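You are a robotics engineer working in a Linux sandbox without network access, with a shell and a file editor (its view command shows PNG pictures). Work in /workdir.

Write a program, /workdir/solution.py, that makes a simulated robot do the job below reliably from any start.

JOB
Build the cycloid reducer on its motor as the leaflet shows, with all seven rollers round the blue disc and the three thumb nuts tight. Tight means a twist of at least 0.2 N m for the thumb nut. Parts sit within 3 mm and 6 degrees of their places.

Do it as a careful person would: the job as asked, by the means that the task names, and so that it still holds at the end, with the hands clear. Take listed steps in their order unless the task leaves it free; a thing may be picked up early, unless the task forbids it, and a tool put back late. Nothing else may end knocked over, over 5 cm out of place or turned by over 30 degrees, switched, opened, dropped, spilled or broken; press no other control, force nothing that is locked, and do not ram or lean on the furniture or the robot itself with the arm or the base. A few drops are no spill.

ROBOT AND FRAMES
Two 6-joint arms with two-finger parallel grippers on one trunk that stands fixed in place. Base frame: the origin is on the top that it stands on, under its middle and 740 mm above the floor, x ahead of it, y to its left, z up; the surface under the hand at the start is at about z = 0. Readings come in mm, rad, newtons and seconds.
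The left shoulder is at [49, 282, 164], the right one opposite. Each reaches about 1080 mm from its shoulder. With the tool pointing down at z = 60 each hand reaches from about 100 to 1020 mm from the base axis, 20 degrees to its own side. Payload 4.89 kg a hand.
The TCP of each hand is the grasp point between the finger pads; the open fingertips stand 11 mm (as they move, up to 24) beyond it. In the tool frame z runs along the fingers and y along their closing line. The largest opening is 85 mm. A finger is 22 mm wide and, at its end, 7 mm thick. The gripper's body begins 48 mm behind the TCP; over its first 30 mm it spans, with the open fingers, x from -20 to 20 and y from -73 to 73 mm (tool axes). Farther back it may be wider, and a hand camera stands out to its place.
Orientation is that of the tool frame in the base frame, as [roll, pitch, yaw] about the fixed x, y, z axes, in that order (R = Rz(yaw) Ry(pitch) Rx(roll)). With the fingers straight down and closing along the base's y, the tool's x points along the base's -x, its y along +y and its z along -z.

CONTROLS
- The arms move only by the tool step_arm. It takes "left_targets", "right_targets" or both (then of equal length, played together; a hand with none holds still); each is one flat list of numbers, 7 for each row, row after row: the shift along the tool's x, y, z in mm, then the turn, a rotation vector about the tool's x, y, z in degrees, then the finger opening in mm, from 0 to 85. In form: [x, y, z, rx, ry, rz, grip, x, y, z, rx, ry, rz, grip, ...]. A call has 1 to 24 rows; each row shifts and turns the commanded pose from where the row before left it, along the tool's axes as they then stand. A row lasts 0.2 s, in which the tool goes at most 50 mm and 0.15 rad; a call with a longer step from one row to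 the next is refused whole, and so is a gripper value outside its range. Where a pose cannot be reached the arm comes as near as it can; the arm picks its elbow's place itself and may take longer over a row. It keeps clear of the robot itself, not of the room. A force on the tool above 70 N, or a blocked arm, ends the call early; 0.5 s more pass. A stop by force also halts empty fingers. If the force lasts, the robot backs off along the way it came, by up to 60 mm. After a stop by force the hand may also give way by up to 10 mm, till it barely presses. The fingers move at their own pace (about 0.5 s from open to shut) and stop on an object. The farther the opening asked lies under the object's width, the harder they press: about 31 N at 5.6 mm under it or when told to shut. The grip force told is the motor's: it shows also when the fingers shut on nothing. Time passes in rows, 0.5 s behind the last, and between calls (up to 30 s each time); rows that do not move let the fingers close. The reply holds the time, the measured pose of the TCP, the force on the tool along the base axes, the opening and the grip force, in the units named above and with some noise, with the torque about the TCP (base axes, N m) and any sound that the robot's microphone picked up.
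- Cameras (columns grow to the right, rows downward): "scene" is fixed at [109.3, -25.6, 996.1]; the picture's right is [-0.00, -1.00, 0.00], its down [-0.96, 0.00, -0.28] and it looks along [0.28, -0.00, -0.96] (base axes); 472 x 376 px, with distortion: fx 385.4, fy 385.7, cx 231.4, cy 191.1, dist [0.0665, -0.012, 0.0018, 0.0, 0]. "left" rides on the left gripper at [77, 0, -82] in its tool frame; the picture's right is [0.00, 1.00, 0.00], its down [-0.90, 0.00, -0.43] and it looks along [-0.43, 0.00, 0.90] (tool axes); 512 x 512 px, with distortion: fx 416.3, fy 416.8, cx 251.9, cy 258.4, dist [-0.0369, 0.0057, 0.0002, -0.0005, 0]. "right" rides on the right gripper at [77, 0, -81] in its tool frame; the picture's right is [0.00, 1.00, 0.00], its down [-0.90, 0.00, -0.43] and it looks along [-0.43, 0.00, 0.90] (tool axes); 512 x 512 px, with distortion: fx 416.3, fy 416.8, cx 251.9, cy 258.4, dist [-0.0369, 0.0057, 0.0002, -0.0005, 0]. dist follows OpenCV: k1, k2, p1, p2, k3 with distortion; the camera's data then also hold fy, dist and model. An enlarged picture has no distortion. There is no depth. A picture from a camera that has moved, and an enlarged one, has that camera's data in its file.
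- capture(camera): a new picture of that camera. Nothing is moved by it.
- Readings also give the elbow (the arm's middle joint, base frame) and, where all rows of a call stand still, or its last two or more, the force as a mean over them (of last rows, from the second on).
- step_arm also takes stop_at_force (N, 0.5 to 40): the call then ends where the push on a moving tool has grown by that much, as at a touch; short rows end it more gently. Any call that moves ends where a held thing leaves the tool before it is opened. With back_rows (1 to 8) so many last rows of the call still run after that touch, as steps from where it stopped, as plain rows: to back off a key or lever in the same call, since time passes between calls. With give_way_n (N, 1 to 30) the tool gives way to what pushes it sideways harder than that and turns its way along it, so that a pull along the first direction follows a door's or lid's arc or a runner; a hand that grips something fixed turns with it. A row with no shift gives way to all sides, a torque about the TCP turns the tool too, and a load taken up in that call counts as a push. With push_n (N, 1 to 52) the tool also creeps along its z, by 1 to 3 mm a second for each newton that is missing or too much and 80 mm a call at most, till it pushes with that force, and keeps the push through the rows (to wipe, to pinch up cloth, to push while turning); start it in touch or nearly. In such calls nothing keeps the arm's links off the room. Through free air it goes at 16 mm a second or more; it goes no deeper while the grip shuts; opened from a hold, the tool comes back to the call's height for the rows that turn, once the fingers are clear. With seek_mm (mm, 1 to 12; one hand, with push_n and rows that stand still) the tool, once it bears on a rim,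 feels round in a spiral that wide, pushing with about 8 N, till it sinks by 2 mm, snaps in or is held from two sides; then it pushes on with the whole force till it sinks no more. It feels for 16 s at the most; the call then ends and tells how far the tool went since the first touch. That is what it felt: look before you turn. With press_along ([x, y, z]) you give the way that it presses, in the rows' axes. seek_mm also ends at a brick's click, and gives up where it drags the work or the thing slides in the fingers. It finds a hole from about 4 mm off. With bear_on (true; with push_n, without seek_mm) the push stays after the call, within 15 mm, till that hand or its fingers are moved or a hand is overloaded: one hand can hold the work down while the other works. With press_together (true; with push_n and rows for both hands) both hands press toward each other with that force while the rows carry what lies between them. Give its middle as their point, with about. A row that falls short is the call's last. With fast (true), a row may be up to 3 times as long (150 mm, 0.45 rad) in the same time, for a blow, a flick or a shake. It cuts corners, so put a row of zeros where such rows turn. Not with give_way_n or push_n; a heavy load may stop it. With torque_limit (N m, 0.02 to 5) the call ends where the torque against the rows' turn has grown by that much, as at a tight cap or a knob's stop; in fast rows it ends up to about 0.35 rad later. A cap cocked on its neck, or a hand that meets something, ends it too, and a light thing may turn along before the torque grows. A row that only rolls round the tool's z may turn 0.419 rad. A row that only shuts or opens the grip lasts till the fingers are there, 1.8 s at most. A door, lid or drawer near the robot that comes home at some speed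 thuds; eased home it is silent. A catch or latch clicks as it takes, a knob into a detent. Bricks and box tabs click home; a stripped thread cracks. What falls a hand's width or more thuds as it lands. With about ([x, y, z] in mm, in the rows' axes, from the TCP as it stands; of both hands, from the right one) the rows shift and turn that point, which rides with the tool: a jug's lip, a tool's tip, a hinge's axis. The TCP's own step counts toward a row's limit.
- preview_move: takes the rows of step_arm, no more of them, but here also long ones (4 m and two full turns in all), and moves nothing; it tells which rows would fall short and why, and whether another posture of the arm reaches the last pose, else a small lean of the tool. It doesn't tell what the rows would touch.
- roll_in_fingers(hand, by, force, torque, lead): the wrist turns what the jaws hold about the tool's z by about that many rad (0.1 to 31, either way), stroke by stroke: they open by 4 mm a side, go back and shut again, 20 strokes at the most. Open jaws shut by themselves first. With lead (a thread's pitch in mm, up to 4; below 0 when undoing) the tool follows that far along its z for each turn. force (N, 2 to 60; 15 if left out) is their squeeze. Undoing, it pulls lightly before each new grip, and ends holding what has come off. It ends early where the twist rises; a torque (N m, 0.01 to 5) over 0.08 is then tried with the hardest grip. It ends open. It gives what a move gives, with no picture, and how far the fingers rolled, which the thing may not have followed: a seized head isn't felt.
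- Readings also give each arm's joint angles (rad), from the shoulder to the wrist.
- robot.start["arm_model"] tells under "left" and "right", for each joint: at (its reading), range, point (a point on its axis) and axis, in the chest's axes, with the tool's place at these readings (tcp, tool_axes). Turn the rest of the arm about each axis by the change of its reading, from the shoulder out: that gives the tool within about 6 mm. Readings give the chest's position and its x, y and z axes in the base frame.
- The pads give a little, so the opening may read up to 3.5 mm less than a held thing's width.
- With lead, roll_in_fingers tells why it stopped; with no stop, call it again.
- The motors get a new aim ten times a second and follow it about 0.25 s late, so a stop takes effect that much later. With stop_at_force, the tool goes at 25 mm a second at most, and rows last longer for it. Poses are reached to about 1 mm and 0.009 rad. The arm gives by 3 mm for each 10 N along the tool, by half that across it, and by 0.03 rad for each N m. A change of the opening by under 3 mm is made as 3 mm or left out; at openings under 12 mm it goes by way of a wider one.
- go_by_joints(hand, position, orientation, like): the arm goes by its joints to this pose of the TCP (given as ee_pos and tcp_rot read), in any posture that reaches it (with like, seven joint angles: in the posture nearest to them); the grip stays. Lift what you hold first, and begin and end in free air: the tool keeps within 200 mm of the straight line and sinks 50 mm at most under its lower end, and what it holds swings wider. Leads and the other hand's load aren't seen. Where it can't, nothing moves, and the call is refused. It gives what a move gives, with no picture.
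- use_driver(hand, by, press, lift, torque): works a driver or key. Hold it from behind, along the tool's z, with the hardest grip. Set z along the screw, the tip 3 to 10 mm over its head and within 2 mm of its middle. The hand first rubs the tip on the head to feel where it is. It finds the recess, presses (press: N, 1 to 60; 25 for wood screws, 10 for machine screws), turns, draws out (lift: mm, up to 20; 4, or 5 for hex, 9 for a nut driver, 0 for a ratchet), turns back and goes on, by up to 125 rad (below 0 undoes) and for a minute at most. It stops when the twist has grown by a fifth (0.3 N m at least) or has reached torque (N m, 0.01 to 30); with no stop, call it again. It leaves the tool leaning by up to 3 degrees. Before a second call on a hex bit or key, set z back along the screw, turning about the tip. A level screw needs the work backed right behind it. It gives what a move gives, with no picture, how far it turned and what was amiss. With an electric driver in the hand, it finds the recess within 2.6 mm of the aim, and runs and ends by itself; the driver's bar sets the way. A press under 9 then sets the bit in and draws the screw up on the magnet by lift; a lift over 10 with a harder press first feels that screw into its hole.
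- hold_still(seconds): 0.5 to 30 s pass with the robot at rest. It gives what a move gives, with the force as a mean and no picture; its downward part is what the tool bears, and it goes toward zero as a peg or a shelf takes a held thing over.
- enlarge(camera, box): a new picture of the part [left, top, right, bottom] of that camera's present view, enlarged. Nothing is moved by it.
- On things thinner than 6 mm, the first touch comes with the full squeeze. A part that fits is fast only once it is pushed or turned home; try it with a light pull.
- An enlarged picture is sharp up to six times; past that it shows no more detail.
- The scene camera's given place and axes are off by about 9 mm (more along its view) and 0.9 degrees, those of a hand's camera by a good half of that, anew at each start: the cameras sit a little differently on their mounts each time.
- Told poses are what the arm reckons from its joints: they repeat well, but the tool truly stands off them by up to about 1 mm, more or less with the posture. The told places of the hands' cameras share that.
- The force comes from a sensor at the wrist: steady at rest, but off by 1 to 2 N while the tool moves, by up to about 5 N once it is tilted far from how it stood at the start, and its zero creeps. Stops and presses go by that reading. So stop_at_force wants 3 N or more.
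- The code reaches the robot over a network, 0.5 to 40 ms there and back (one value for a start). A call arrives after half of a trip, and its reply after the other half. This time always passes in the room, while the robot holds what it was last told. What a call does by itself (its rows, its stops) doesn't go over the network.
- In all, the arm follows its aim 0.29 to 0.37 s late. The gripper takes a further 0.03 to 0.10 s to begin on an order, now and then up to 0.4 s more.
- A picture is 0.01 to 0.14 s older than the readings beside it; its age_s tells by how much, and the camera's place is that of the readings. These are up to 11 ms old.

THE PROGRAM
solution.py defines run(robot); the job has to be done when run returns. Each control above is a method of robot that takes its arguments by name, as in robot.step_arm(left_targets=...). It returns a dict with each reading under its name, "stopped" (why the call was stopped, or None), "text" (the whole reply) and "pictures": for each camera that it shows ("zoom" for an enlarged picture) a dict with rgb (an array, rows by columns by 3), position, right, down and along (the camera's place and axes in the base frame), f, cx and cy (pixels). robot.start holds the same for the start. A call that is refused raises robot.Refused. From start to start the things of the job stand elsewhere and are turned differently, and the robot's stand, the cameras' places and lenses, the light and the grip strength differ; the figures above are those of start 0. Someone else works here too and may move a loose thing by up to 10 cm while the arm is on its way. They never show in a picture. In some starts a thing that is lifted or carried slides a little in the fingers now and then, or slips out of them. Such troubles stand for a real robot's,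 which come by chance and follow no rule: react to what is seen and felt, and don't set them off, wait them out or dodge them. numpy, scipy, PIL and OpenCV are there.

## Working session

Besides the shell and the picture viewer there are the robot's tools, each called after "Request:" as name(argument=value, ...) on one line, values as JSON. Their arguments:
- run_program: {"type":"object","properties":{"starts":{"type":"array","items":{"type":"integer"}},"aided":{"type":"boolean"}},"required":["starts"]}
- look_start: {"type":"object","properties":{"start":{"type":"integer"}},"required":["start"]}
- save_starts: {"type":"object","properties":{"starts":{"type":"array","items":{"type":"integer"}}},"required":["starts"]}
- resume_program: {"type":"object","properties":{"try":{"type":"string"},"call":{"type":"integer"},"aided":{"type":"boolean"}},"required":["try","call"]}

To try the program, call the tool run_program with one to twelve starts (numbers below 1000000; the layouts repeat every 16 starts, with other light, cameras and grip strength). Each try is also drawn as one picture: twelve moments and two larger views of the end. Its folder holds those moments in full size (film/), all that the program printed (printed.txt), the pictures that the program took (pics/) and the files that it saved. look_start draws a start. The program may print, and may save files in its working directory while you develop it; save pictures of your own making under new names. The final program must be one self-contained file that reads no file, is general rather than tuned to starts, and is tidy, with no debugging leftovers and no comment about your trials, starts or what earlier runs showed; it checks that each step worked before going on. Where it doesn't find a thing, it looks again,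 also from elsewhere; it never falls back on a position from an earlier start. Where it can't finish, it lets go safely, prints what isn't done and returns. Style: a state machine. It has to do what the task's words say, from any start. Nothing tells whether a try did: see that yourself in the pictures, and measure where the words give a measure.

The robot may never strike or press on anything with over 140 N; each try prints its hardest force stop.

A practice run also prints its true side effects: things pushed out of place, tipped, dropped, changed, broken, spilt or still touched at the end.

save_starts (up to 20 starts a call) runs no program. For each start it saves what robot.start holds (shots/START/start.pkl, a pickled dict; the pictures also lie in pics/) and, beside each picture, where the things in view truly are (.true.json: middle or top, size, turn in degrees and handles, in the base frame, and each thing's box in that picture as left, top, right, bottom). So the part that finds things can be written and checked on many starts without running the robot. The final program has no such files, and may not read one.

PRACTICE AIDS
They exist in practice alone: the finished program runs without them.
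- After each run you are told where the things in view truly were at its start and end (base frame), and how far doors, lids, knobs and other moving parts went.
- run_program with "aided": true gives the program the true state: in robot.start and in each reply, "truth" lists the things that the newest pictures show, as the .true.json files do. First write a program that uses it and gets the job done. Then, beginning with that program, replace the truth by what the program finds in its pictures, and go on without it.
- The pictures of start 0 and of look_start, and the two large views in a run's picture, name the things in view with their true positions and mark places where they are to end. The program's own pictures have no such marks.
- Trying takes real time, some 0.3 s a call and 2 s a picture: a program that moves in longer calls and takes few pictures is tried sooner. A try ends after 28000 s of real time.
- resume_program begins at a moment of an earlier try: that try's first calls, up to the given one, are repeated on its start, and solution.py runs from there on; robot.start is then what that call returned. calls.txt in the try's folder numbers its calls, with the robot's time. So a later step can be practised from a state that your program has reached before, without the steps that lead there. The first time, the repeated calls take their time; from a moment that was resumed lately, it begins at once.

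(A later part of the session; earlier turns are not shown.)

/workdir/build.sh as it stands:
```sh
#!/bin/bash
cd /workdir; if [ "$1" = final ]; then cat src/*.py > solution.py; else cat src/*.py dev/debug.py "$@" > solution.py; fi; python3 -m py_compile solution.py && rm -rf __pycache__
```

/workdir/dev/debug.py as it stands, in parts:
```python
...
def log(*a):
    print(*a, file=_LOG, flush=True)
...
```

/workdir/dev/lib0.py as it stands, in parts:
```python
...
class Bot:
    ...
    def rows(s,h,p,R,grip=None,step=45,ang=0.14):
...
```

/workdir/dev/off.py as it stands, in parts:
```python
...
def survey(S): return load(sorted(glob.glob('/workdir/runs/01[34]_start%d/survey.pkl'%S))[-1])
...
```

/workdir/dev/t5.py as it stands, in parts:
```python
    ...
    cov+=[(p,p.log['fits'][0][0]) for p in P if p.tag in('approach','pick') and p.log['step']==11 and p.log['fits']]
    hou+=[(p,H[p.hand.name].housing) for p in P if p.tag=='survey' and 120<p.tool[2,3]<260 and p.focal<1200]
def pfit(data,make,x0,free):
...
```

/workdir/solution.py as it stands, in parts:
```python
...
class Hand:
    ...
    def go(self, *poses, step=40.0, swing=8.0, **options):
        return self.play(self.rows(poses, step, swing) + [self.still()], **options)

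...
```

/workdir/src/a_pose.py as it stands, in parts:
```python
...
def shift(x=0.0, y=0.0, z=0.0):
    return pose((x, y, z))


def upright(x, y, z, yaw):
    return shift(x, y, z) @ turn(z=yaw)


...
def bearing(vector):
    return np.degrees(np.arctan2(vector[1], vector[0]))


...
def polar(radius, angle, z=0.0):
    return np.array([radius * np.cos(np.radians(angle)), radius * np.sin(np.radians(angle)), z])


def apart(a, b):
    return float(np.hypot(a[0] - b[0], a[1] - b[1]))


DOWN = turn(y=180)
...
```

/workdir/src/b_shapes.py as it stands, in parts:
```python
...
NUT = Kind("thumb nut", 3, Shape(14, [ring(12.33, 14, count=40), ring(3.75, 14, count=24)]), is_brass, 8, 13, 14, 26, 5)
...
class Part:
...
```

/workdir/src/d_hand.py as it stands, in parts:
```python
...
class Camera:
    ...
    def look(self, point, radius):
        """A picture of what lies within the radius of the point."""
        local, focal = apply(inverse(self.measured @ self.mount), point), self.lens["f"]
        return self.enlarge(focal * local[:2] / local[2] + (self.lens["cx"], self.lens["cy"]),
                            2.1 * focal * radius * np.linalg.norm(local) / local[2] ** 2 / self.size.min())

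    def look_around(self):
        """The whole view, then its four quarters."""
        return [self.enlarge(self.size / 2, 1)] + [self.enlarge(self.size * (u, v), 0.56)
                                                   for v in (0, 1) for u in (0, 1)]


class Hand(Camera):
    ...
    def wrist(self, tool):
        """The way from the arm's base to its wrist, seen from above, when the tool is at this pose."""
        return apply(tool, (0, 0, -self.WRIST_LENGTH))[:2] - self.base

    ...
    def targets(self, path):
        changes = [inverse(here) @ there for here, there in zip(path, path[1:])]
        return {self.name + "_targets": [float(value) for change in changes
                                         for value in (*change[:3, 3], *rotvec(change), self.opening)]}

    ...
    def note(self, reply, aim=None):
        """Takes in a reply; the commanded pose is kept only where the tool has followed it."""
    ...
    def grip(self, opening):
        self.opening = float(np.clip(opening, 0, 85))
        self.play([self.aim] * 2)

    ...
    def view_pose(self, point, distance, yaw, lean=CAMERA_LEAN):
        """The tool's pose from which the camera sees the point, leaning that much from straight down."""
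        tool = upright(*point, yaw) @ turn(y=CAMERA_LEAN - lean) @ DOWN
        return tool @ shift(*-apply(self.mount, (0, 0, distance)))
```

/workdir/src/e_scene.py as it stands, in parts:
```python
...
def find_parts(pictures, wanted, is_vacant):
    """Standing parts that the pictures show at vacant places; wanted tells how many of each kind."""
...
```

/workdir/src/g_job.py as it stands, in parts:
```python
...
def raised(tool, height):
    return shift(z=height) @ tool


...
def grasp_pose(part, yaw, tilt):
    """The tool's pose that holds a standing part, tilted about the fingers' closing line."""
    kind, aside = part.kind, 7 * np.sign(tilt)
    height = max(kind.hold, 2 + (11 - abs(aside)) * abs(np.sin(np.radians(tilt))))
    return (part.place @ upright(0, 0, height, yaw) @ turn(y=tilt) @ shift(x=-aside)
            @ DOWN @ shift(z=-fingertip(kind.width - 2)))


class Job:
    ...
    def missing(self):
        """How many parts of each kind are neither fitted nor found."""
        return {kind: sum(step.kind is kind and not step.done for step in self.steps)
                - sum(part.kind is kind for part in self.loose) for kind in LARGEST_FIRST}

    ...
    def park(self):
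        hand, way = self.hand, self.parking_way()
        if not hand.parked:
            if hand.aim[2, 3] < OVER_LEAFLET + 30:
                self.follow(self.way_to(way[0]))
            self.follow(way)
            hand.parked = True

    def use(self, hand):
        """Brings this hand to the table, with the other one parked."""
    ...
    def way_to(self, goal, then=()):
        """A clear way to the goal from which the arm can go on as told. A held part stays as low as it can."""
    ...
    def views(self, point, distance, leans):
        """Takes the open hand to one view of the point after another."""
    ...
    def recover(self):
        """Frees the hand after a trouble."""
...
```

```bash
cd /workdir && sed -i 's/p.hand.name/p.source.name/' dev/t5.py && (python3 dev/t_find.py 0 1 2 3 4 5 6 7 > dev/o0.txt & python3 dev/t_find.py 8 9 10 11 12 13 14 15 > dev/o1.txt; wait); cat dev/o0.txt dev/o1.txt
cat > dev/x_drop.py <<'E'
def _main(j):
    j.survey(); j.park(); j.state='scene'
    pics=[j.scene.look((x, y, 0), 110) for x in (60, 260, 460) for y in range(-480, 481, 240)]
    keep=j.loose; j.loose=[]; find_parts(pics,j.missing(),j.is_vacant); j.loose=keep
    if j.hands[0].housing[0,3]<280:
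        h=j.hands[0]; j.use(h); h.opening=40; h.go(upright(350,-300,160,0)@DOWN)
        def test(spot,out):
            res=''
            for tilt in (0,10,20,30,45):
                p=Part(NUT,shift(*spot[:2],0)); g=grasp_pose(p,out,tilt)
                r=j.robot._r.preview_move(**h.targets(h.path([raised(g,130),g],1000,90)))['text']
                res+=' %d(%d):%s'%(tilt,np.hypot(*h.wrist(g)),'ok' if 'fall short' not in r else 'B' if 'body' in r else 'O' if 'other arm' in r else 'S')
            log('reach',np.round(spot[:2]),out,res)
        for b in (-20,20,50,80):
            for d in (110,130,160,190,220,250): test(h.base+polar(d,b)[:2],b)
        for s in ((2,102),(11,114),(66,-73),(26,-147),(70,0),(0,-80),(-30,-150),(100,0)):
            for out in (bearing(s),bearing(s)+60,bearing(s)-60): test(np.array(s),round(out))
        for d in (130,160,200,240): test(j.hands[1].base+polar(d,-30)[:2],-30)
    steps=list(j.steps)
    for k in (3,4,5,0,1,13,10,12,2):
        j.steps=[steps[k]]+[s for s in steps if s is not steps[k]]
        try:
            st=j.choose
            while st.__name__ in ('choose','approach','pick'): st=st()
            h=j.hand; here=h.aim
            spot=min(j.bare,key=lambda s:abs(apart(s,here[:3,3])-90))
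            h.go(raised(here,50)); g=shift(*(spot-[*here[:2,3],0]))@raised(here,50)
            path=h.path([g],22,8); rows=h.targets(path); key=list(rows)[0]
            for i in range(1,len(path)-1): rows[key][7*i+6]=j.part.kind.width+15
            h.note(j.robot.step_arm(**rows)); j.held=None; j.part=None; h.grip(85); j.state='drop'
            h.note(j.robot.hold_still(seconds=2))
            for _ in islice(j.views(spot,340,(10,35)),1): pics=h.look_around()
            log('spot',spot,[(t['name'],t['centre'],t['tilt']) for t in j.robot._r.capture(camera=h.name)['truth'] if apart(t['centre'],spot)<150])
            j.loose+=find_parts(pics,j.missing(),j.is_vacant)
            if k in(3,4,5):
                T=[t for t in j.robot._r.capture(camera=h.name)['truth'] if 'steel' in t['name'] and t['tilt']>45]
                for t in T[-2:]:
                    for yaw,lean in((0,25),(90,25),(0,70)):
                        way=j.way_to(h.view_pose(t['centre'],165,yaw,lean))
                        if way and h.go(*way): h.look(t['centre'],35)
        except Trouble as t: log('T',t); j.recover()
    j.park(); j.state='scene'
    pics=[j.scene.look((x, y, 0), 110) for x in (60, 260, 460) for y in range(-480, 481, 240)]
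E
./build.sh dev/x_drop.py
```

```text
0 16 9.8 2.5 [] extra [('thumb nut', [325.0, 134.0])]
1 16 9.6 2.6 [] extra [('thumb nut', [321.0, 6.0])]
2 16 9.8 2.1 [] extra []
3 16 9.9 1.7 [] extra []
4 16 9.4 2.2 [] extra []
5 16 9.3 2.9 [] extra []
6 16 9.5 1.3 [] extra [('thumb nut', [428.0, -160.0])]
7 16 9.0 2.0 [] extra [('thumb nut', [456.0, -106.0])]
8 16 9.7 1.4 [('MISS', 'steel roller', [269.0, 370.0, 15.0], 239.4)] extra [('thumb nut', [439.0, -50.0]), ('roller', [340.0, 103.0])]
9 15 9.8 1.7 [('MISS', 'thumb nut', [84.0, -308.0, 7.0], 246.3)] extra []
10 16 9.6 3.0 [] extra []
11 16 9.5 1.3 [] extra []
12 16 9.4 1.8 [] extra []
13 16 9.5 1.8 [] extra [('thumb nut', [162.0, 75.0])]
14 16 9.6 1.3 [] extra []
15 16 9.2 1.8 [] extra [('thumb nut', [443.0, -215.0])]
```

Request:
run_program(starts=[1,5,7], aided=true)

```text
start 1: the program ran to its end; ended at 270 s after 486 calls; force stops 0; side effects: none; picture: runs/018_start1/film.png
truly, at the start (base frame, mm): reducer housing middle [277.0, -114.0, 46.0], turned 165.0 degrees; eccentric cam middle [151.0, -212.0, 6.0], turned -63.0 degrees; cam bearing middle [299.0, -241.0, 6.0], turned -128.0 degrees; lobed disc middle [325.0, -398.0, 5.0], turned 108.0 degrees; steel roller middle [462.0, -65.0, 15.0], turned 141.0 degrees; steel roller middle [312.0, 106.0, 15.0], turned 127.0 degrees; steel roller middle [457.0, 24.0, 15.0], turned 141.0 degrees; steel roller middle [260.0, 262.0, 15.0], turned 161.0 degrees; steel roller middle [165.0, 154.0, 15.0], turned 60.0 degrees; steel roller middle [407.0, -100.0, 15.0], turned -136.0 degrees; steel roller middle [382.0, -16.0, 15.0], turned -156.0 degrees; output flange middle [26.0, -147.0, 20.0], turned 70.0 degrees; reducer cover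 middle [410.0, 157.0, 8.0], turned 104.0 degrees; output bearing middle [418.0, -282.0, 6.0], turned -74.0 degrees; thumb nut middle [433.0, -171.0, 7.0], turned 6.0 degrees; thumb nut middle [342.0, -311.0, 7.0], turned -177.0 degrees
truly, at the end (base frame, mm): reducer housing middle [277.0, -114.0, 46.0], turned 165.0 degrees; cam bearing middle [299.0, -241.0, 6.0], turned -128.0 degrees; lobed disc middle [325.0, -398.0, 5.0], turned 108.0 degrees; steel roller middle [462.0, -65.0, 15.0], turned 141.0 degrees; steel roller middle [457.0, 24.0, 15.0], turned 141.0 degrees; steel roller middle [176.0, 128.0, 6.0], turned -1.0 degrees; steel roller middle [432.0, -140.0, 6.0], turned -128.0 degrees; output flange middle [26.0, -147.0, 20.0], turned 70.0 degrees; reducer cover middle [410.0, 157.0, 8.0], turned 104.0 degrees; output bearing middle [418.0, -282.0, 6.0], turned -74.0 degrees; thumb nut middle [433.0, -171.0, 7.0], turned 6.0 degrees; thumb nut middle [342.0, -311.0, 7.0], turned -177.0 degrees; roller holder middle [233.0, 100.0, 7.0], turned -90.0 degrees
#217/0 Traceback (most recent call last):
  File "solution.py", line 1298, in run
    try: _main(j)
         ~~~~~^^^
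  File "solution.py", line 1329, in _main
    for i in range(1,len(path)-1): rows[key][7*i+6]=j.part.kind.width+15
                                                    ^^^^^^^^^^^
AttributeError: 'NoneType' object has no attribute 'kind'

start 5: the program ran to its end; ended at 358 s after 350 calls; force stops 0; side effects: none; picture: runs/018_start5/film.png
truly, at the start (base frame, mm): reducer housing middle [287.0, -88.0, 46.0], turned -87.0 degrees; cam bearing middle [228.0, -436.0, 6.0], turned -73.0 degrees; lobed disc middle [33.0, -163.0, 5.0], turned -35.0 degrees; steel roller middle [454.0, 2.0, 15.0], turned -146.0 degrees; steel roller middle [440.0, 148.0, 15.0], turned 14.0 degrees; steel roller middle [444.0, -40.0, 15.0], turned 121.0 degrees; output flange middle [168.0, -146.0, 20.0], turned 89.0 degrees; reducer cover middle [348.0, 104.0, 8.0], turned 99.0 degrees; output bearing middle [380.0, -336.0, 6.0], turned 75.0 degrees; thumb nut middle [425.0, -168.0, 7.0], turned 120.0 degrees; thumb nut middle [403.0, -246.0, 7.0], turned 49.0 degrees; thumb nut middle [333.0, -216.0, 7.0], turned 175.0 degrees; reducer leaflet middle [605.0, -76.0, 133.0], turned -90.0 degrees; relay middle [330.0, 403.0, 24.0], turned 0.0 degrees
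truly, at the end (base frame, mm): reducer housing middle [287.0, -88.0, 46.0], turned -87.0 degrees; eccentric cam middle [172.0, -88.0, 6.0], turned -79.0 degrees; cam bearing middle [228.0, -421.0, 6.0], turned -72.0 degrees; lobed disc middle [84.0, -172.0, 5.0], turned -35.0 degrees; steel roller middle [166.0, -111.0, 6.0], turned -92.0 degrees; steel roller middle [380.0, -24.0, 6.0], turned -100.0 degrees; steel roller middle [113.0, -152.0, 15.0], turned 118.0 degrees; steel roller middle [501.0, 39.0, 6.0], turned -8.0 degrees; output flange middle [181.0, -159.0, 20.0], turned 88.0 degrees; reducer cover middle [348.0, 104.0, 8.0], turned 99.0 degrees; output bearing middle [383.0, -317.0, 6.0], turned 76.0 degrees; thumb nut middle [425.0, -168.0, 7.0], turned 120.0 degrees; thumb nut middle [403.0, -246.0, 7.0], turned 49.0 degrees; thumb nut middle [328.0, -230.0, 7.0], turned -178.0 degrees

start 7: the program ran to its end; ended at 386 s after 393 calls; force stops 0; side effects: none; picture: runs/018_start7/film.png
truly, at the start (base frame, mm): reducer housing middle [301.0, -75.0, 46.0], turned -93.0 degrees; eccentric cam middle [185.0, -49.0, 6.0], turned 104.0 degrees; cam bearing middle [45.0, -186.0, 6.0], turned -17.0 degrees; lobed disc middle [150.0, -111.0, 5.0], turned -18.0 degrees; steel roller middle [368.0, 35.0, 15.0], turned 110.0 degrees; steel roller middle [155.0, 194.0, 15.0], turned 107.0 degrees; steel roller middle [454.0, 72.0, 15.0], turned -109.0 degrees; steel roller middle [191.0, 219.0, 15.0], turned 26.0 degrees; steel roller middle [417.0, 59.0, 15.0], turned -86.0 degrees; steel roller middle [153.0, -7.0, 15.0], turned -105.0 degrees; steel roller middle [328.0, 20.0, 15.0], turned -32.0 degrees; output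 flange middle [244.0, -397.0, 20.0], turned 107.0 degrees; reducer cover middle [378.0, 170.0, 8.0], turned 86.0 degrees; output bearing middle [351.0, -269.0, 6.0], turned 6.0 degrees; thumb nut middle [423.0, -57.0, 7.0], turned -109.0 degrees; thumb nut middle [186.0, -176.0, 7.0], turned -91.0 degrees
truly, at the end (base frame, mm): reducer housing middle [301.0, -75.0, 46.0], turned -93.0 degrees; eccentric cam middle [192.0, -70.0, 6.0], turned 100.0 degrees; cam bearing middle [60.0, -191.0, 6.0], turned -21.0 degrees; lobed disc middle [165.0, -117.0, 5.0], turned -17.0 degrees; steel roller middle [368.0, 35.0, 15.0], turned 110.0 degrees; steel roller middle [155.0, 194.0, 15.0], turned 107.0 degrees; steel roller middle [439.0, 38.0, 6.0], turned 162.0 degrees; steel roller middle [191.0, 219.0, 15.0], turned 26.0 degrees; steel roller middle [349.0, 96.0, 6.0], turned -121.0 degrees; steel roller middle [171.0, 2.0, 15.0], turned -103.0 degrees; steel roller middle [328.0, 20.0, 15.0], turned -32.0 degrees; output flange middle [234.0, -379.0, 20.0], turned 101.0 degrees; reducer cover middle [378.0, 170.0, 8.0], turned 86.0 degrees; output bearing middle [361.0, -253.0, 6.0], turned 1.0 degrees; thumb nut middle [423.0, -57.0, 7.0], turned -109.0 degrees; thumb nut middle [204.0, -188.0, 7.0], turned -82.0 degrees
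```

```bash
cd /workdir; grep -a "^reach" runs/018_start1/log.txt; for s in 1 5 7; do echo == $s; grep -aE "found|SHAFT|TROUBLE|^T " runs/018_start$s/log.txt | cut -c1-520 | head -8; tail -1 runs/018_start$s/log.txt | cut -c1-80; done
```

```text
reach [ 163. -458.] -20  0(109):B 10(149):B 20(194):B 30(236):B 45(292):B
reach [ 182. -464.] -20  0(129):B 10(169):B 20(214):B 30(256):ok 45(312):ok
reach [ 210. -475.] -20  0(160):B 10(199):B 20(244):ok 30(286):ok 45(342):ok
reach [ 239. -485.] -20  0(190):B 10(229):B 20(274):ok 30(316):ok 45(372):ok
reach [ 267. -495.] -20  0(220):B 10(259):ok 20(304):ok 30(346):ok 45(402):ok
reach [ 295. -506.] -20  0(249):ok 10(289):ok 20(334):ok 30(376):ok 45(432):ok
reach [ 163. -382.] 20  0(109):B 10(149):B 20(194):B 30(236):B 45(292):ok
reach [ 182. -376.] 20  0(129):B 10(169):B 20(214):B 30(256):ok 45(312):ok
reach [ 210. -365.] 20  0(160):B 10(199):B 20(244):ok 30(286):ok 45(342):ok
reach [ 239. -355.] 20  0(190):B 10(229):B 20(274):ok 30(316):ok 45(372):ok
reach [ 267. -345.] 20  0(220):B 10(259):ok 20(304):ok 30(346):ok 45(402):ok
reach [ 295. -334.] 20  0(249):ok 10(289):ok 20(334):ok 30(376):ok 45(432):ok
reach [ 131. -336.] 50  0(109):B 10(149):B 20(194):B 30(236):B 45(292):B
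reach [ 144. -320.] 50  0(129):B 10(169):B 20(214):B 30(256):ok 45(312):ok
reach [ 163. -297.] 50  0(160):B 10(199):B 20(244):ok 30(286):ok 45(342):ok
reach [ 182. -274.] 50  0(189):B 10(229):B 20(274):ok 30(316):ok 45(372):ok
reach [ 201. -251.] 50  0(219):B 10(259):ok 20(304):ok 30(346):ok 45(402):ok
reach [ 221. -228.] 50  0(249):ok 10(289):ok 20(334):ok 30(376):ok 45(432):ok
reach [  79. -312.] 80  0(109):B 10(149):B 20(194):B 30(236):B 45(292):B
reach [  83. -292.] 80  0(129):B 10(169):B 20(214):B 30(256):ok 45(312):ok
reach [  88. -262.] 80  0(159):B 10(199):B 20(244):ok 30(286):ok 45(342):ok
reach [  93. -233.] 80  0(189):B 10(229):B 20(274):ok 30(316):ok 45(372):ok
reach [  98. -203.] 80  0(219):B 10(259):ok 20(304):ok 30(346):ok 45(402):ok
reach [ 103. -174.] 80  0(249):ok 10(289):ok 20(334):ok 30(376):ok 45(432):ok
reach [  2 102] 89  0(525):B 10(564):B 20(608):ok 30(651):ok 45(707):ok
reach [  2 102] 149  0(525):B 10(549):B 20(580):B 30(610):B 45(652):B
reach [  2 102] 29  0(525):B 10(541):B 20(563):ok 30(585):ok 45(619):ok
reach [ 11 114] 84  0(536):B 10(574):B 20(619):ok 30(661):ok 45(716):ok
reach [ 11 114] 144  0(536):B 10(562):B 20(595):B 30(627):B 45(671):ok
reach [ 11 114] 24  0(536):B 10(550):ok 20(568):ok 30(589):ok 45(619):ok
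reach [ 66 -73] -48  0(347):B 10(319):ok 20(291):ok 30(268):ok 45(247):B
reach [ 66 -73] 12  0(347):ok 10(357):ok 20(375):ok 30(395):ok 45(427):ok
reach [ 66 -73] -108  0(347):ok 10(309):ok 20(267):ok 30(228):B 45(180):B
reach [  26 -147] -80  0(275):ok 10(235):B 20(190):B 30(148):B 45(92):B
reach [  26 -147] -20  0(275):ok 10(259):ok 20(248):ok 30(244):ok 45(251):B
reach [  26 -147] -140  0(275):ok 10(255):ok 20(239):B 30(232):B 45(233):B
reach [70  0] 0  0(420):B 10(422):B 20(430):ok 30(441):ok 45(462):ok
reach [70  0] 60  0(420):B 10(454):B 20(495):B 30(534):B 45(587):B
reach [70  0] -60  0(420):B 10(387):B 20(350):B 30(318):B 45(280):B
reach [  0 -80] -90  0(345):B 10(306):B 20(262):B 30(221):B 45(168):B
reach [  0 -80] -30  0(345):B 10(321):B 20(298):B 30(281):B 45(267):B
reach [  0 -80] -150  0(345):B 10(333):B 20(326):B 30(324):B 45(330):B
reach [ -30 -150] -101  0(284):S 10(251):S 20(215):S 30(184):B 45(154):B
reach [ -30 -150] -41  0(284):ok 10(251):B 20(216):B 30(186):B 45(157):B
reach [ -30 -150] -161  0(284):ok 10(286):ok 20(296):ok 30(310):ok 45(336):ok
reach [100   0] 0  0(421):B 10(427):ok 20(438):ok 30(451):ok 45(475):ok
reach [100   0] 60  0(421):ok 10(457):ok 20(499):ok 30(539):ok 45(593):ok
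reach [100   0] -60  0(421):ok 10(390):ok 20(356):ok 30(326):ok 45(292):ok
reach [173. 355.] -30  0(783):O 10(769):O 20(755):O 30(745):O 45(735):O
reach [199. 340.] -30  0(772):O 10(760):O 20(748):O 30(739):ok 45(731):ok
reach [233. 320.] -30  0(760):ok 10(749):ok 20(740):ok 30(733):ok 45(728):ok
reach [268. 300.] -30  0(749):ok 10(740):ok 20(733):ok 30(729):ok 45(727):ok
== 1
   pic 40 SHAFT: moved [-0.2  -0.04 -0.  ] tilt [0. 0.] yaw 0.1 support 0.99
   pic 76 SHAFT: moved [-0.46 -0.12 -0.  ] tilt [0. 0.] yaw 0.2 support 1.00
   found [('cover', 424, 161, 0), ('blue disc', 325, -398, 0), ('output flange', 28, -149, 0), ('output bearing', 417, -282, 0), ('thumb nut', 433, -171, 0), ('thumb nut', 342, -311, 0), ('thumb nut', 322, 6, 0), ('cam bearing', 300, -240, 0), ('eccentric cam', 151, -212, 0), ('roller', 312, 106, 0), ('roller', 166, 154, 0), ('roller', 260, 262, 0), ('roller', 407, -100, 0), ('roller', 382, -16, 0), ('roller', 456, 24, 0), ('roller', 462, -64, 0)]
   found [('cover', 424, 162, 0), ('blue disc', 323, -398, 0), ('output flange', 25, -147, 0), ('output bearing', 417, -282, 0), ('thumb nut', 321, 7, 0), ('thumb nut', 341, -311, 0), ('thumb nut', 432, -171, 0), ('cam bearing', 298, -241, 0), ('eccentric cam', 151, -212, 0), ('roller', 165, 155, 0), ('roller', 312, 107, 0), ('roller', 260, 264, 0), ('roller', 381, -16, 0), ('roller', 456, 24, 0), ('roller', 406, -100, 0), ('roller', 461, -65, 0)]
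   found [('roller', 352, 61, 0)]
   found []
   found []
  TROUBLE the eccentric cam is not where it was

== 5
   pic 40 SHAFT: moved [-0.17  0.23  0.05] tilt [ 0. -0.] yaw -1.4 support 1.00
   pic 76 SHAFT: moved [-0.19 -0.1   0.14] tilt [ 0. -0.] yaw -1.3 support 1.00
   found [('cover', 363, 106, 0), ('blue disc', 32, -162, 0), ('output flange', 168, -146, 0), ('output bearing', 380, -335, 0), ('thumb nut', 333, -216, 0), ('thumb nut', 403, -246, 0), ('thumb nut', 426, -168, 0), ('cam bearing', 229, -436, 0), ('eccentric cam', 163, -73, 0), ('roller', 391, -48, 0), ('roller', 441, 147, 0), ('roller', 124, -70, 0), ('roller', 114, -152, 0), ('roller', 455, 3, 0), ('roller', 444, -41, 0), ('roller', 130, 181, 0)]
   found [('blue disc', 45, -150, 0), ('output flange', 178, -133, 0), ('output bearing', 392, -318, 0), ('thumb nut', 344, -199, 0), ('thumb nut', 414, -227, 0), ('thumb nut', 434, -149, 0), ('cam bearing', 243, -419, 0), ('eccentric cam', 172, -60, 0), ('roller', 134, 194, 0), ('roller', 133, -57, 0), ('roller', 445, 165, 0), ('roller', 124, -139, 0), ('roller', 399, -30, 0), ('roller', 450, -22, 0), ('roller', 460, 20, 0)]
   found []
   found [('roller', 489, 42, 0), ('roller', 378, 166, 0)]
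   found []
   found [('eccentric cam', 172, -89, 0), ('roller', 177, -115, 0)]
   #323 t358/404 r   w85.1 F[-0.9  0.6  0.2] at [  59. -821.  429.]  
== 7
   pic 40 SHAFT: moved [-0.26  0.03  0.05] tilt [0. 0.] yaw -0.9 support 1.00
   pic 76 SHAFT: moved [-0.09  0.08  0.07] tilt [-0.  0.] yaw -0.6 support 1.00
   found [('cover', 392, 169, 0), ('blue disc', 150, -111, 0), ('output flange', 244, -397, 0), ('output bearing', 351, -269, 0), ('thumb nut', 185, -176, 0), ('thumb nut', 454, -106, 0), ('thumb nut', 423, -57, 0), ('cam bearing', 45, -185, 0), ('eccentric cam', 185, -49, 0), ('roller', 417, 59, 0), ('roller', 154, -8, 0), ('roller', 191, 219, 0), ('roller', 454, 71, 0), ('roller', 327, 20, 0), ('roller', 368, 35, 0), ('roller', 155, 194, 0)]
   found [('cover', 393, 170, 0), ('output flange', 246, -396, 0), ('output bearing', 351, -269, 0), ('thumb nut', 185, -176, 0), ('thumb nut', 455, -105, 0), ('thumb nut', 424, -56, 0), ('cam bearing', 44, -185, 0), ('eccentric cam', 184, -48, 0), ('roller', 155, 195, 0), ('roller', 153, -7, 0), ('roller', 191, 220, 0), ('roller', 328, 20, 0), ('roller', 368, 35, 0), ('roller', 418, 60, 0), ('roller', 455, 73, 0)]
   found [('roller', 353, 93, 0)]
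   found [('roller', 171, 3, 0)]
   found [('roller', 430, 29, 0)]
   found [('eccentric cam', 192, -69, 0)]
   #366 t386/437 r   w85.3 F[0.5 0.9 0.3] at [  60. -820.  430.]  
```

```bash
cd /workdir && ls && ls src dev runs && wc -l src/*.py && cat build.sh
```

```text
build.sh
dev
pics
runs
shots
solution.py
src
start0
dev:
a_core_old.py
bundle.py
cand0.pkl
cand1.pkl
debug.py
g_job_v1.txt
geo.py
geo2.py
geo3.py
ins.sh
layouts.json
layouts.py
lg.sh
lib0.py
m1.png
m2.png
montage.py
o0.txt
o1.txt
off.py
rings.py
show.py
t.py
t2.py
t3.py
t4.py
t5.py
t_bare.py
t_find.py
vis0.py
x_drop.py
x_full.npy
x_survey.py
x_zoom.npy

runs:
002_start0
003_start0
004_start0
005_start0
006_start0
007_start0
007_start2
008_start1
008_start3
008_start4
008_start5
008_start6
008_start7
008_start8
009_start10
009_start11
009_start12
009_start13
009_start14
009_start15
009_start9
010_start12
011_start12
012_start0
012_start12
013_start0
013_start1
013_start2
013_start3
013_start4
013_start5
013_start6
013_start7
014_start10
014_start11
014_start12
014_start13
014_start14
014_start15
014_start8
014_start9
015_start13
016_start13
017_start1
017_start2
017_start3
017_start4
018_start1
018_start5
018_start7

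src:
a_pose.py
b_shapes.py
c_vision.py
d_hand.py
e_scene.py
f_room.py
g_job.py
   78 src/a_pose.py
  146 src/b_shapes.py
  203 src/c_vision.py
  134 src/d_hand.py
  137 src/e_scene.py
   67 src/f_room.py
  461 src/g_job.py
 1226 total
#!/bin/bash
cd /workdir; if [ "$1" = final ]; then cat src/*.py > solution.py; else cat src/*.py dev/debug.py "$@" > solution.py; fi; python3 -m py_compile solution.py && rm -rf __pycache__
```

```bash
cd /workdir && cat src/a_pose.py src/b_shapes.py src/c_vision.py
```

```text
import re
from dataclasses import dataclass
from itertools import islice
from typing import Callable

import cv2
import numpy as np
from scipy import ndimage
from scipy.spatial.transform import Rotation


# ---------------------------------------------------------------- poses (4 x 4, mm and degrees)

def pose(position=(0, 0, 0), rotation=np.eye(3)):
    matrix = np.eye(4)
    matrix[:3, :3], matrix[:3, 3] = rotation, position
    return matrix


def turn(x=0.0, y=0.0, z=0.0):
    return pose(rotation=Rotation.from_rotvec([x, y, z], degrees=True).as_matrix())


def shift(x=0.0, y=0.0, z=0.0):
    return pose((x, y, z))


def upright(x, y, z, yaw):
    return shift(x, y, z) @ turn(z=yaw)


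def nudge(six):
    return shift(*six[:3]) @ turn(*six[3:6])


def inverse(matrix):
    return np.linalg.inv(matrix)


def apply(matrix, points):
    return np.asarray(points, float) @ matrix[:3, :3].T + matrix[:3, 3]


def rotvec(matrix):
    return Rotation.from_matrix(matrix[:3, :3]).as_rotvec(degrees=True)


def bearing(vector):
    return np.degrees(np.arctan2(vector[1], vector[0]))


def yaw_of(matrix):
    return bearing(matrix[:, 0])


def wrap(angle, period=360.0):
    return (angle + period / 2) % period - period / 2


def polar(radius, angle, z=0.0):
    return np.array([radius * np.cos(np.radians(angle)), radius * np.sin(np.radians(angle)), z])


def apart(a, b):
    return float(np.hypot(a[0] - b[0], a[1] - b[1]))


DOWN = turn(y=180)
CAMERA_LEAN = 25.4


class Trouble(Exception):
    """A step did not work out."""


def fingertip(opening):
    """How far the fingertips stand beyond the TCP."""
    return np.sqrt(57.15 ** 2 - (opening / 2 - 6.2) ** 2) - 33.1


# ---------------------------------------------------------------- the parts, each in a frame at the middle of its foot

def ring(radius, z, centre=(0, 0, 0), arc=(0, 360), count=None):
    """Points with tangents on a level circle."""
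    count = count or int(np.clip(radius * (arc[1] - arc[0]) / 90, 8, 48))
    angles = arc[0] + (arc[1] - arc[0]) * (np.arange(count) + 0.5) / count
    return np.array([[*(polar(radius, angle, z) + centre), *polar(1, angle + 90)] for angle in angles])


def line(start, end, count):
    start, way = np.array(start, float), np.subtract(end, start)
    return np.array([[*(start + way * (k + 0.5) / count), *way / np.linalg.norm(way)] for k in range(count)])


def moved(matrix, edges):
    return np.hstack([apply(matrix, edges[:, :3]), edges[:, 3:] @ matrix[:3, :3].T])


def around(count, first, *edges):
    return np.vstack([moved(turn(z=first + 360 * k / count), np.vstack(edges)) for k in range(count)])


def trefoil(body, tip, root, z):
    """The outline of a round plate with three arms that end round the posts."""
    foot = polar(body, np.degrees(np.arcsin(root / body)), z)
    way = foot - (POST_CIRCLE, 0, z)
    angle = bearing(way) - np.degrees(np.arccos(tip / np.linalg.norm(way)))
    end = polar(tip, angle, z) + (POST_CIRCLE, 0, 0)
    return around(3, 90, ring(body, z, arc=(bearing(foot) + 3, 117 - bearing(foot)), count=16),
                  ring(tip, z, (POST_CIRCLE, 0, 0), (-angle, angle), 10),
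                  line(end, foot, 7), line(foot * (1, -1, 1), end * (1, -1, 1), 7))


class Shape:
    """The edges by which a thing is known.

    circles: on its top and round its axis, alike at any yaw; marks: other edges of its top, which repeat
    with the period; walls: the upper edges of sides of that depth, which show only as the thing's outline;
    barrel: radius and heights of its round side; hint: edges to look for first, if not the circles.
    """

    def __init__(self, level, circles=(), marks=(), period=None, walls=(), depth=0.0, barrel=None, hint=()):
        self.level, self.period, self.depth, self.barrel = level, period, depth, barrel
        self.top, self.walls, self.hint = (np.vstack([np.zeros((0, 6)), *edges])
                                           for edges in ([*circles, *marks], walls, hint or circles))
        self.extent = np.hypot(*np.vstack([self.top, self.walls])[:, :2].T).max()

    def edges(self, place, picture):
        """Those that the picture should show of the thing at that place."""
        eye = apply(inverse(place), picture.camera[:3, 3])
        facing = (np.cross(self.walls[:, 3:], (0, 0, 1)) * (eye - self.walls[:, :3])).sum(1) > 0
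        edges = [self.walls - np.outer(facing, (0, 0, self.depth, 0, 0, 0)), self.top]
        if self.barrel and np.hypot(*eye[:2]) > 0.25 * np.linalg.norm(eye):
            radius, low, high = self.barrel
            for sign in (1, -1):
                angle = bearing(eye) + sign * np.degrees(np.arccos(min(1, radius / np.hypot(*eye[:2]))))
                edges.append(line(polar(radius, angle, low), polar(radius, angle, high), int((high - low) / 2)))
        edges = np.vstack(edges)
        return edges[picture.shows(apply(place, edges[:, :3]))]


PLATE, ECCENTRIC, ROLLER_CIRCLE, POST_CIRCLE, POST_TOP, STUD_TOP = 58.0, 2.5, 33.0, 60.0, 78.0, 92.5

HOUSING = Shape(PLATE, marks=[around(7, 0, ring(6.17, PLATE, (ROLLER_CIRCLE, 0, 0), count=20))], period=360 / 7)
OUTLINE = Shape(PLATE, period=120, walls=[trefoil(45, 11, 15.2, PLATE)], depth=14)
SHAFT = Shape(76, marks=[ring(3, 76, arc=(-125, 125), count=24), line((-1.92, 2.1, 76), (-1.92, -2.1, 76), 10)],
              period=360)


def hue(colour):
    """How red and how blue a colour is, each against its green."""
    colour = np.moveaxis(colour, -1, 0)
    return np.array([colour[0] - colour[1], colour[2] - colour[1]]) / (colour.sum(0) + 1)


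def is_orange(colour):
    red, blue = hue(colour)
    return (red > 0.08) & (blue < -0.1)


def is_brass(colour, beside):
    red, blue = hue(colour)
    return -0.03 < red < 0.2 and blue < (-0.01 if colour.max() > 235 else -0.05)


def is_red(colour, beside):
    red, blue = hue(colour)
    return red > 0.02 and blue > -0.09


def is_blue(colour, beside):
    return hue(colour)[1] > 0.07


def is_steel(colour, beside):
    return np.abs(hue(colour)).max() < 0.07 and colour.sum() > 0.9 * beside.sum()


def is_black(colour, beside):
    return np.abs(hue(colour)).max() < 0.08 and colour.sum() < 0.7 * beside.sum()


@dataclass(eq=False)
class Kind:
    name: str
    count: int
    shape: Shape
    looks: Callable     # tests the colour of its top against the colour beside it
    swatch: float       # the radius at which the top has that colour
    radius: float       # of the room that it takes
    height: float
    width: float        # between the fingers
    hold: float         # the fingertips' height over its foot
    sides: float = 15   # the angle between the ways to grip it


CAM = Kind("eccentric cam", 1, Shape(
    12, [ring(7.25, 12, count=32)],
    [ring(3.3, 12, (-ECCENTRIC, 0, 0), (-130, 130), 20), line((-4.8, 2, 12), (-4.8, -2, 12), 8)], 360,
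    walls=[ring(7.25, 12, count=24)], depth=11.8), is_brass, 6.2, 7.25, 12, 14.5, 2.5)
CAM_BEARING = Kind("cam bearing", 1, Shape(
    12, [ring(radius, z, count=32) for radius, z in ((8.15, 12), (8.88, 11.85), (10.13, 11.75), (11.18, 12))]),
    is_red, 9.5, 12, 12, 24, 2.5)
DISC = Kind("blue disc", 1, Shape(
    10, [ring(12.23, 10, count=32)], [around(6, 30, ring(4.8, 10, (20, 0, 0), count=14))], 60),
    is_blue, 13.7, 29, 10, 52.4, 2.5, 60)
ROLLER = Kind("roller", 7, Shape(30, [ring(4.82, 30, count=40)], barrel=(6, 1, 29), hint=[ring(5.05, 30, count=40)]), is_steel, 3, 6, 30, 12, 21.5)
FLANGE = Kind("output flange", 1, Shape(
    40, [ring(10.96, 40, count=40)], [around(6, 0, ring(1.55, 40, (7.5, 0, 0), count=10))], 60),
    is_steel, 4, 25, 40, 24.2, 22)
COVER = Kind("cover", 1, Shape(6, period=120, walls=[trefoil(41.9, 10.95, 15.9, 6)], depth=6, hint=[ring(42, 4)]),
             is_black, 34, 43, 16, 45, 8)
OUTPUT_BEARING = Kind("output bearing", 1, Shape(
    12, [ring(radius, z, count=32) for radius, z in ((13.13, 12), (13.93, 11.85), (16.62, 11.7), (17.64, 12))]),
    is_red, 15.2, 18.5, 12, 37, 5)
NUT = Kind("thumb nut", 3, Shape(14, [ring(12.33, 14, count=40), ring(3.75, 14, count=24)]), is_brass, 8, 13, 14, 26, 5)

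LARGEST_FIRST = COVER, DISC, FLANGE, OUTPUT_BEARING, NUT, CAM_BEARING, CAM, ROLLER


@dataclass(eq=False)
class Part:
    kind: Kind
    place: np.ndarray


# ---------------------------------------------------------------- pictures

class Picture:
    """An enlarged picture that knows where it was taken from."""

    def __init__(self, data, source):
        self.rgb, self.source = data["rgb"].astype(np.float32), source
        self.tool, self.opening = source.measured, source.width
        self.focal, self.middle = data["f"], np.array([data["cx"], data["cy"]])
        self.size = np.array(self.rgb.shape[1::-1])

    @property
    def camera(self):
        return self.tool @ self.source.mount

    def project(self, points):
        camera = self.camera
        local = (np.asarray(points, float) - camera[:3, 3]) @ camera[:3, :3]
        return local[..., :2] / np.maximum(local[..., 2:], 1.0) * self.focal + self.middle

    def shows(self, points):
        """Which of the points lie in the picture and not behind a finger."""
        pixels = self.project(points)
        inside = ((pixels >= 3) & (pixels <= self.size - 4)).all(-1)
        if self.opening is None:
            return inside
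        eye, local = (apply(inverse(self.tool), p) for p in (self.camera[:3, 3], points))
        ray = local - eye
        enters, leaves = ((eye[0] - x) / np.maximum(-ray[..., 0], 1e-3) for x in (13, -13))
        last = np.minimum(np.minimum(leaves, 1), (fingertip(self.opening) + 2 - eye[2]) / np.maximum(ray[..., 2], 1e-3))
        hidden = (last >= enters) & (np.abs(eye[1] + last * ray[..., 1]) > self.opening / 2 - 0.5)
        return inside & ~hidden

    def onto(self, plane, points):
        """Where the rays through the points meet the xy plane of that frame, in that frame."""
        eye, local = (apply(inverse(plane), p) for p in (self.camera[:3, 3], points))
        return eye[:2] + (local[..., :2] - eye[:2]) * eye[2] / (eye[2] - local[..., 2:])

    def sample(self, pixels):
        pixels = pixels.astype(np.float32)
        return cv2.remap(self.rgb, pixels[..., 0], pixels[..., 1], cv2.INTER_CUBIC, borderMode=cv2.BORDER_REPLICATE)

    def colour(self, points):
        """The typical colour at the points."""
        return np.median(self.sample(self.project(points)[None])[0], axis=0)

    def scale(self, point):
        """Millimetres per pixel at a point."""
        return apply(inverse(self.camera), point)[2] / self.focal

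    def flat(self, plane, half, step):
        """A square of the plane as from straight above, and which of its pixels are seen."""
        def points(pixels):
            return apply(plane, np.concatenate([(pixels - half) * step, 0 * pixels[..., :1]], -1))

        size, corners = (2 * half + 1,) * 2, half + 10.0 * np.array([(-1, -1), (1, -1), (1, 1), (-1, 1)])
        mapping = cv2.getPerspectiveTransform(self.project(points(corners)).astype(np.float32),
                                              corners.astype(np.float32))
        steps = np.linspace(0, 2 * half, min(half, 120))
        seen = self.shows(points(np.stack(np.meshgrid(steps, steps), -1))).astype(np.float32)
        return (cv2.warpPerspective(self.rgb, mapping, size, borderMode=cv2.BORDER_REPLICATE),
                cv2.resize(seen, size))

    def point_at(self, pixel, z):
        """The point at that height that the pixel shows."""
        ray = self.camera[:3, :3] @ [*(pixel - self.middle) / self.focal, 1]
        return self.camera[:3, 3] + ray * (z - self.camera[2, 3]) / ray[2]


# ---------------------------------------------------------------- finding shapes

CHANNELS = np.array([[0.33, 0.33, 0.33], [1.0, -1.0, 0.0], [0.0, -1.0, 1.0]], np.float32)


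def grain(image):
    """The direction of the edges at each pixel as a doubled angle, weak where there is none."""
    smooth = cv2.GaussianBlur(np.log(np.maximum(image, 0) + 12) @ CHANNELS.T, (0, 0), 0.8)
    gx, gy = (cv2.Sobel(smooth, cv2.CV_32F, dx, 1 - dx, scale=1 / 8) for dx in (1, 0))
    xx, yy, xy = (gx * gx).sum(-1), (gy * gy).sum(-1), (gx * gy).sum(-1)
    return np.stack([yy - xx, -2 * xy], -1) / (xx + yy + 0.015 ** 2)[..., None]


class Search:
    """Slides edges over the middle of a plane in a picture."""

    def __init__(self, picture, plane, radius, step):
        self.picture, self.plane, self.step = picture, plane, step
        self.half = int(radius / step) + 1
        image, seen = picture.flat(plane, self.half, step)
        self.field = grain(image) * seen[..., None]

    def matches(self, place, edges, least):
        """The best places, with their scores, for edges that are moved along the plane from the given place."""
        edges = moved(place, edges)
        start, end = (self.picture.onto(self.plane, edges[:, :3] + 0.1 * k * edges[:, 3:]) for k in (0, 1))
        doubled = 2 * np.arctan2(*(end - start).T[::-1])
        cells = np.rint(start / self.step).astype(int)
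        corner = cells.min(0)
        stencil = np.zeros((*(cells.max(0) - corner + 1)[::-1], 2), np.float32)
        if max(stencil.shape) > 2 * self.half:
            return []
        np.add.at(stencil, tuple((cells - corner).T[::-1]), np.stack([np.cos(doubled), np.sin(doubled)], 1))
        scores = cv2.matchTemplate(self.field, stencil, cv2.TM_CCORR) / max(len(edges), 20)
        tops = np.argwhere((scores >= least) & (scores == cv2.dilate(scores, np.ones((7, 7)))))
        eye, middle = (apply(inverse(self.plane), p) for p in (self.picture.camera[:3, 3], edges[:, :3].mean(0)))
        axes = self.plane[:3, :2] * self.step * (1 - middle[2] / eye[2])
        return [(scores[tuple(top)], shift(*axes @ (top[::-1] - corner - self.half)) @ place)
                for top in sorted(tops, key=lambda top: -scores[tuple(top)])[:40]]


class Trace:
    """The edges that a picture shows next to those of a shape at a given place."""

    def __init__(self, picture, shape, place, reach):
        self.picture, edges = picture, shape.edges(place, picture)
        self.points, self.scale = edges[:, :3], picture.scale(apply(place, (0, 0, shape.level)))
        self.noise = max(0.08, 0.4 * self.scale)
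        if len(edges) < 12:
            raise Trouble("the thing is out of sight")
        pixels, ahead = (picture.project(apply(place, self.points + 0.1 * k * edges[:, 3:])) for k in (0, 1))
        along = (ahead - pixels) / np.linalg.norm(ahead - pixels, axis=1, keepdims=True)
        self.across = along[:, ::-1] * (1, -1)
        span = max(reach / self.scale, 1.5)
        steps = np.arange(-int(2 * span) - 6, int(2 * span) + 7) / 2
        strip = pixels[:, None] + steps[:, None] * self.across[:, None]
        profile = np.mean([picture.sample(strip + k * along[:, None]) for k in (-2, -1, 0, 1, 2)], axis=0)
        slope = ndimage.gaussian_filter1d(profile @ CHANNELS.T, 2.0, axis=1, order=1)
        slope = np.linalg.norm(slope, axis=2) / (profile.mean((1, 2))[:, None] + 12)
        crest = np.zeros_like(slope)
        crest[:, 1:-1] = slope[:, 1:-1] * (slope[:, 1:-1] >= np.maximum(slope[:, :-2], slope[:, 2:]))
        best = np.clip(np.argmax(np.sqrt(crest) * np.maximum(1 - (steps / (1.3 * span)) ** 2, 0), 1), 1, len(steps) - 2)
        before, top, after = (slope[np.arange(len(best)), best + k] for k in (-1, 0, 1))
        offset = steps[best] + np.clip(0.25 * (before - after) / (before - 2 * top + after - 1e-9), -0.5, 0.5)
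        self.found = pixels + offset[:, None] * self.across
        self.weight = top ** 2 / (top ** 2 + 0.006 ** 2)

    def misfit(self, place):
        """How far the shape's edges lie from the found ones, in units of their noise."""
        gaps = ((self.picture.project(apply(place, self.points)) - self.found) * self.across).sum(1)
        return gaps * self.scale / self.noise

    def support(self, place):
        return float(np.mean(self.weight * (np.abs(self.misfit(place)) < 2.5)))


def settle(misfit, weight, spread, start, slack=1.0):
    """Robust least squares for numbers that are expected to lie within the spread of zero."""
    values, spread = np.array(start, float), np.array(spread, float)
    for _ in range(4):
        gaps = misfit(values)
        slopes = np.stack([(misfit(values + 1e-3 * unit) - gaps) / 1e-3 for unit in np.eye(len(values))], 1)
        trust = 0.25 * weight / (1 + (gaps / slack) ** 2)
        normal = slopes.T @ (trust[:, None] * slopes) + np.diag(spread ** -2)
        values -= np.linalg.solve(normal, slopes.T @ (trust * gaps) + values / spread ** 2)
    return values


def fit(pictures, shape, guess, spread, reaches=(1.0, 0.5, 0.3)):
    """Refines a guess; gives the place and the share of the shape's edges that the pictures bear out."""
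    top, values = guess @ shift(z=shape.level), np.zeros(6)

    def place(six):
        return top @ nudge(six) @ shift(z=-shape.level)

    for reach in reaches:
        traces = [Trace(picture, shape, place(values), reach) for picture in pictures]
        values = settle(lambda six: np.concatenate([trace.misfit(place(six)) for trace in traces]),
                        np.concatenate([trace.weight for trace in traces]), spread, values, 1 + 3 * reach)
    return place(values), float(np.mean([trace.support(place(values)) for trace in traces]))


STANDING = (5, 5, 0.01, 0.01, 0.01, 10)


def locate(picture, shape, guesses, radius, spread=STANDING):
    """The best fit of a shape within about the radius of any of the guesses, and its support."""
    plane = guesses[0] @ shift(z=shape.level)
    step = max(picture.scale(plane[:3, 3]), shape.extent / 90, 0.25)
    extent = np.abs(picture.onto(plane, apply(guesses[0], shape.edges(guesses[0], picture)[:, :3]))).max(initial=0)
    search = Search(picture, plane, max(extent, shape.extent) + radius + 3, step)
    matches = []
    for guess in guesses:
        edges = shape.edges(guess, picture)
        if len(edges) >= 12:
            matches += [(score, place) for score, place in search.matches(guess, edges, 0.15)
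                        if np.linalg.norm((place - guess)[:3, 3]) < radius][:2]
    best = guesses[0], 0.0
    for _, place in sorted(matches, key=lambda match: -match[0])[:3]:
        try:
            best = max(best, fit([picture], shape, place, spread), key=lambda result: result[1])
        except Trouble:
            continue
    return best


def all_yaws(shape, place):
    """The place at every yaw that needs a try of its own."""
    if not shape.period:
        return [place]
    count = int(shape.period * shape.extent / 60) + 1
    return [place @ turn(z=shape.period * k / count) for k in range(count)]
```

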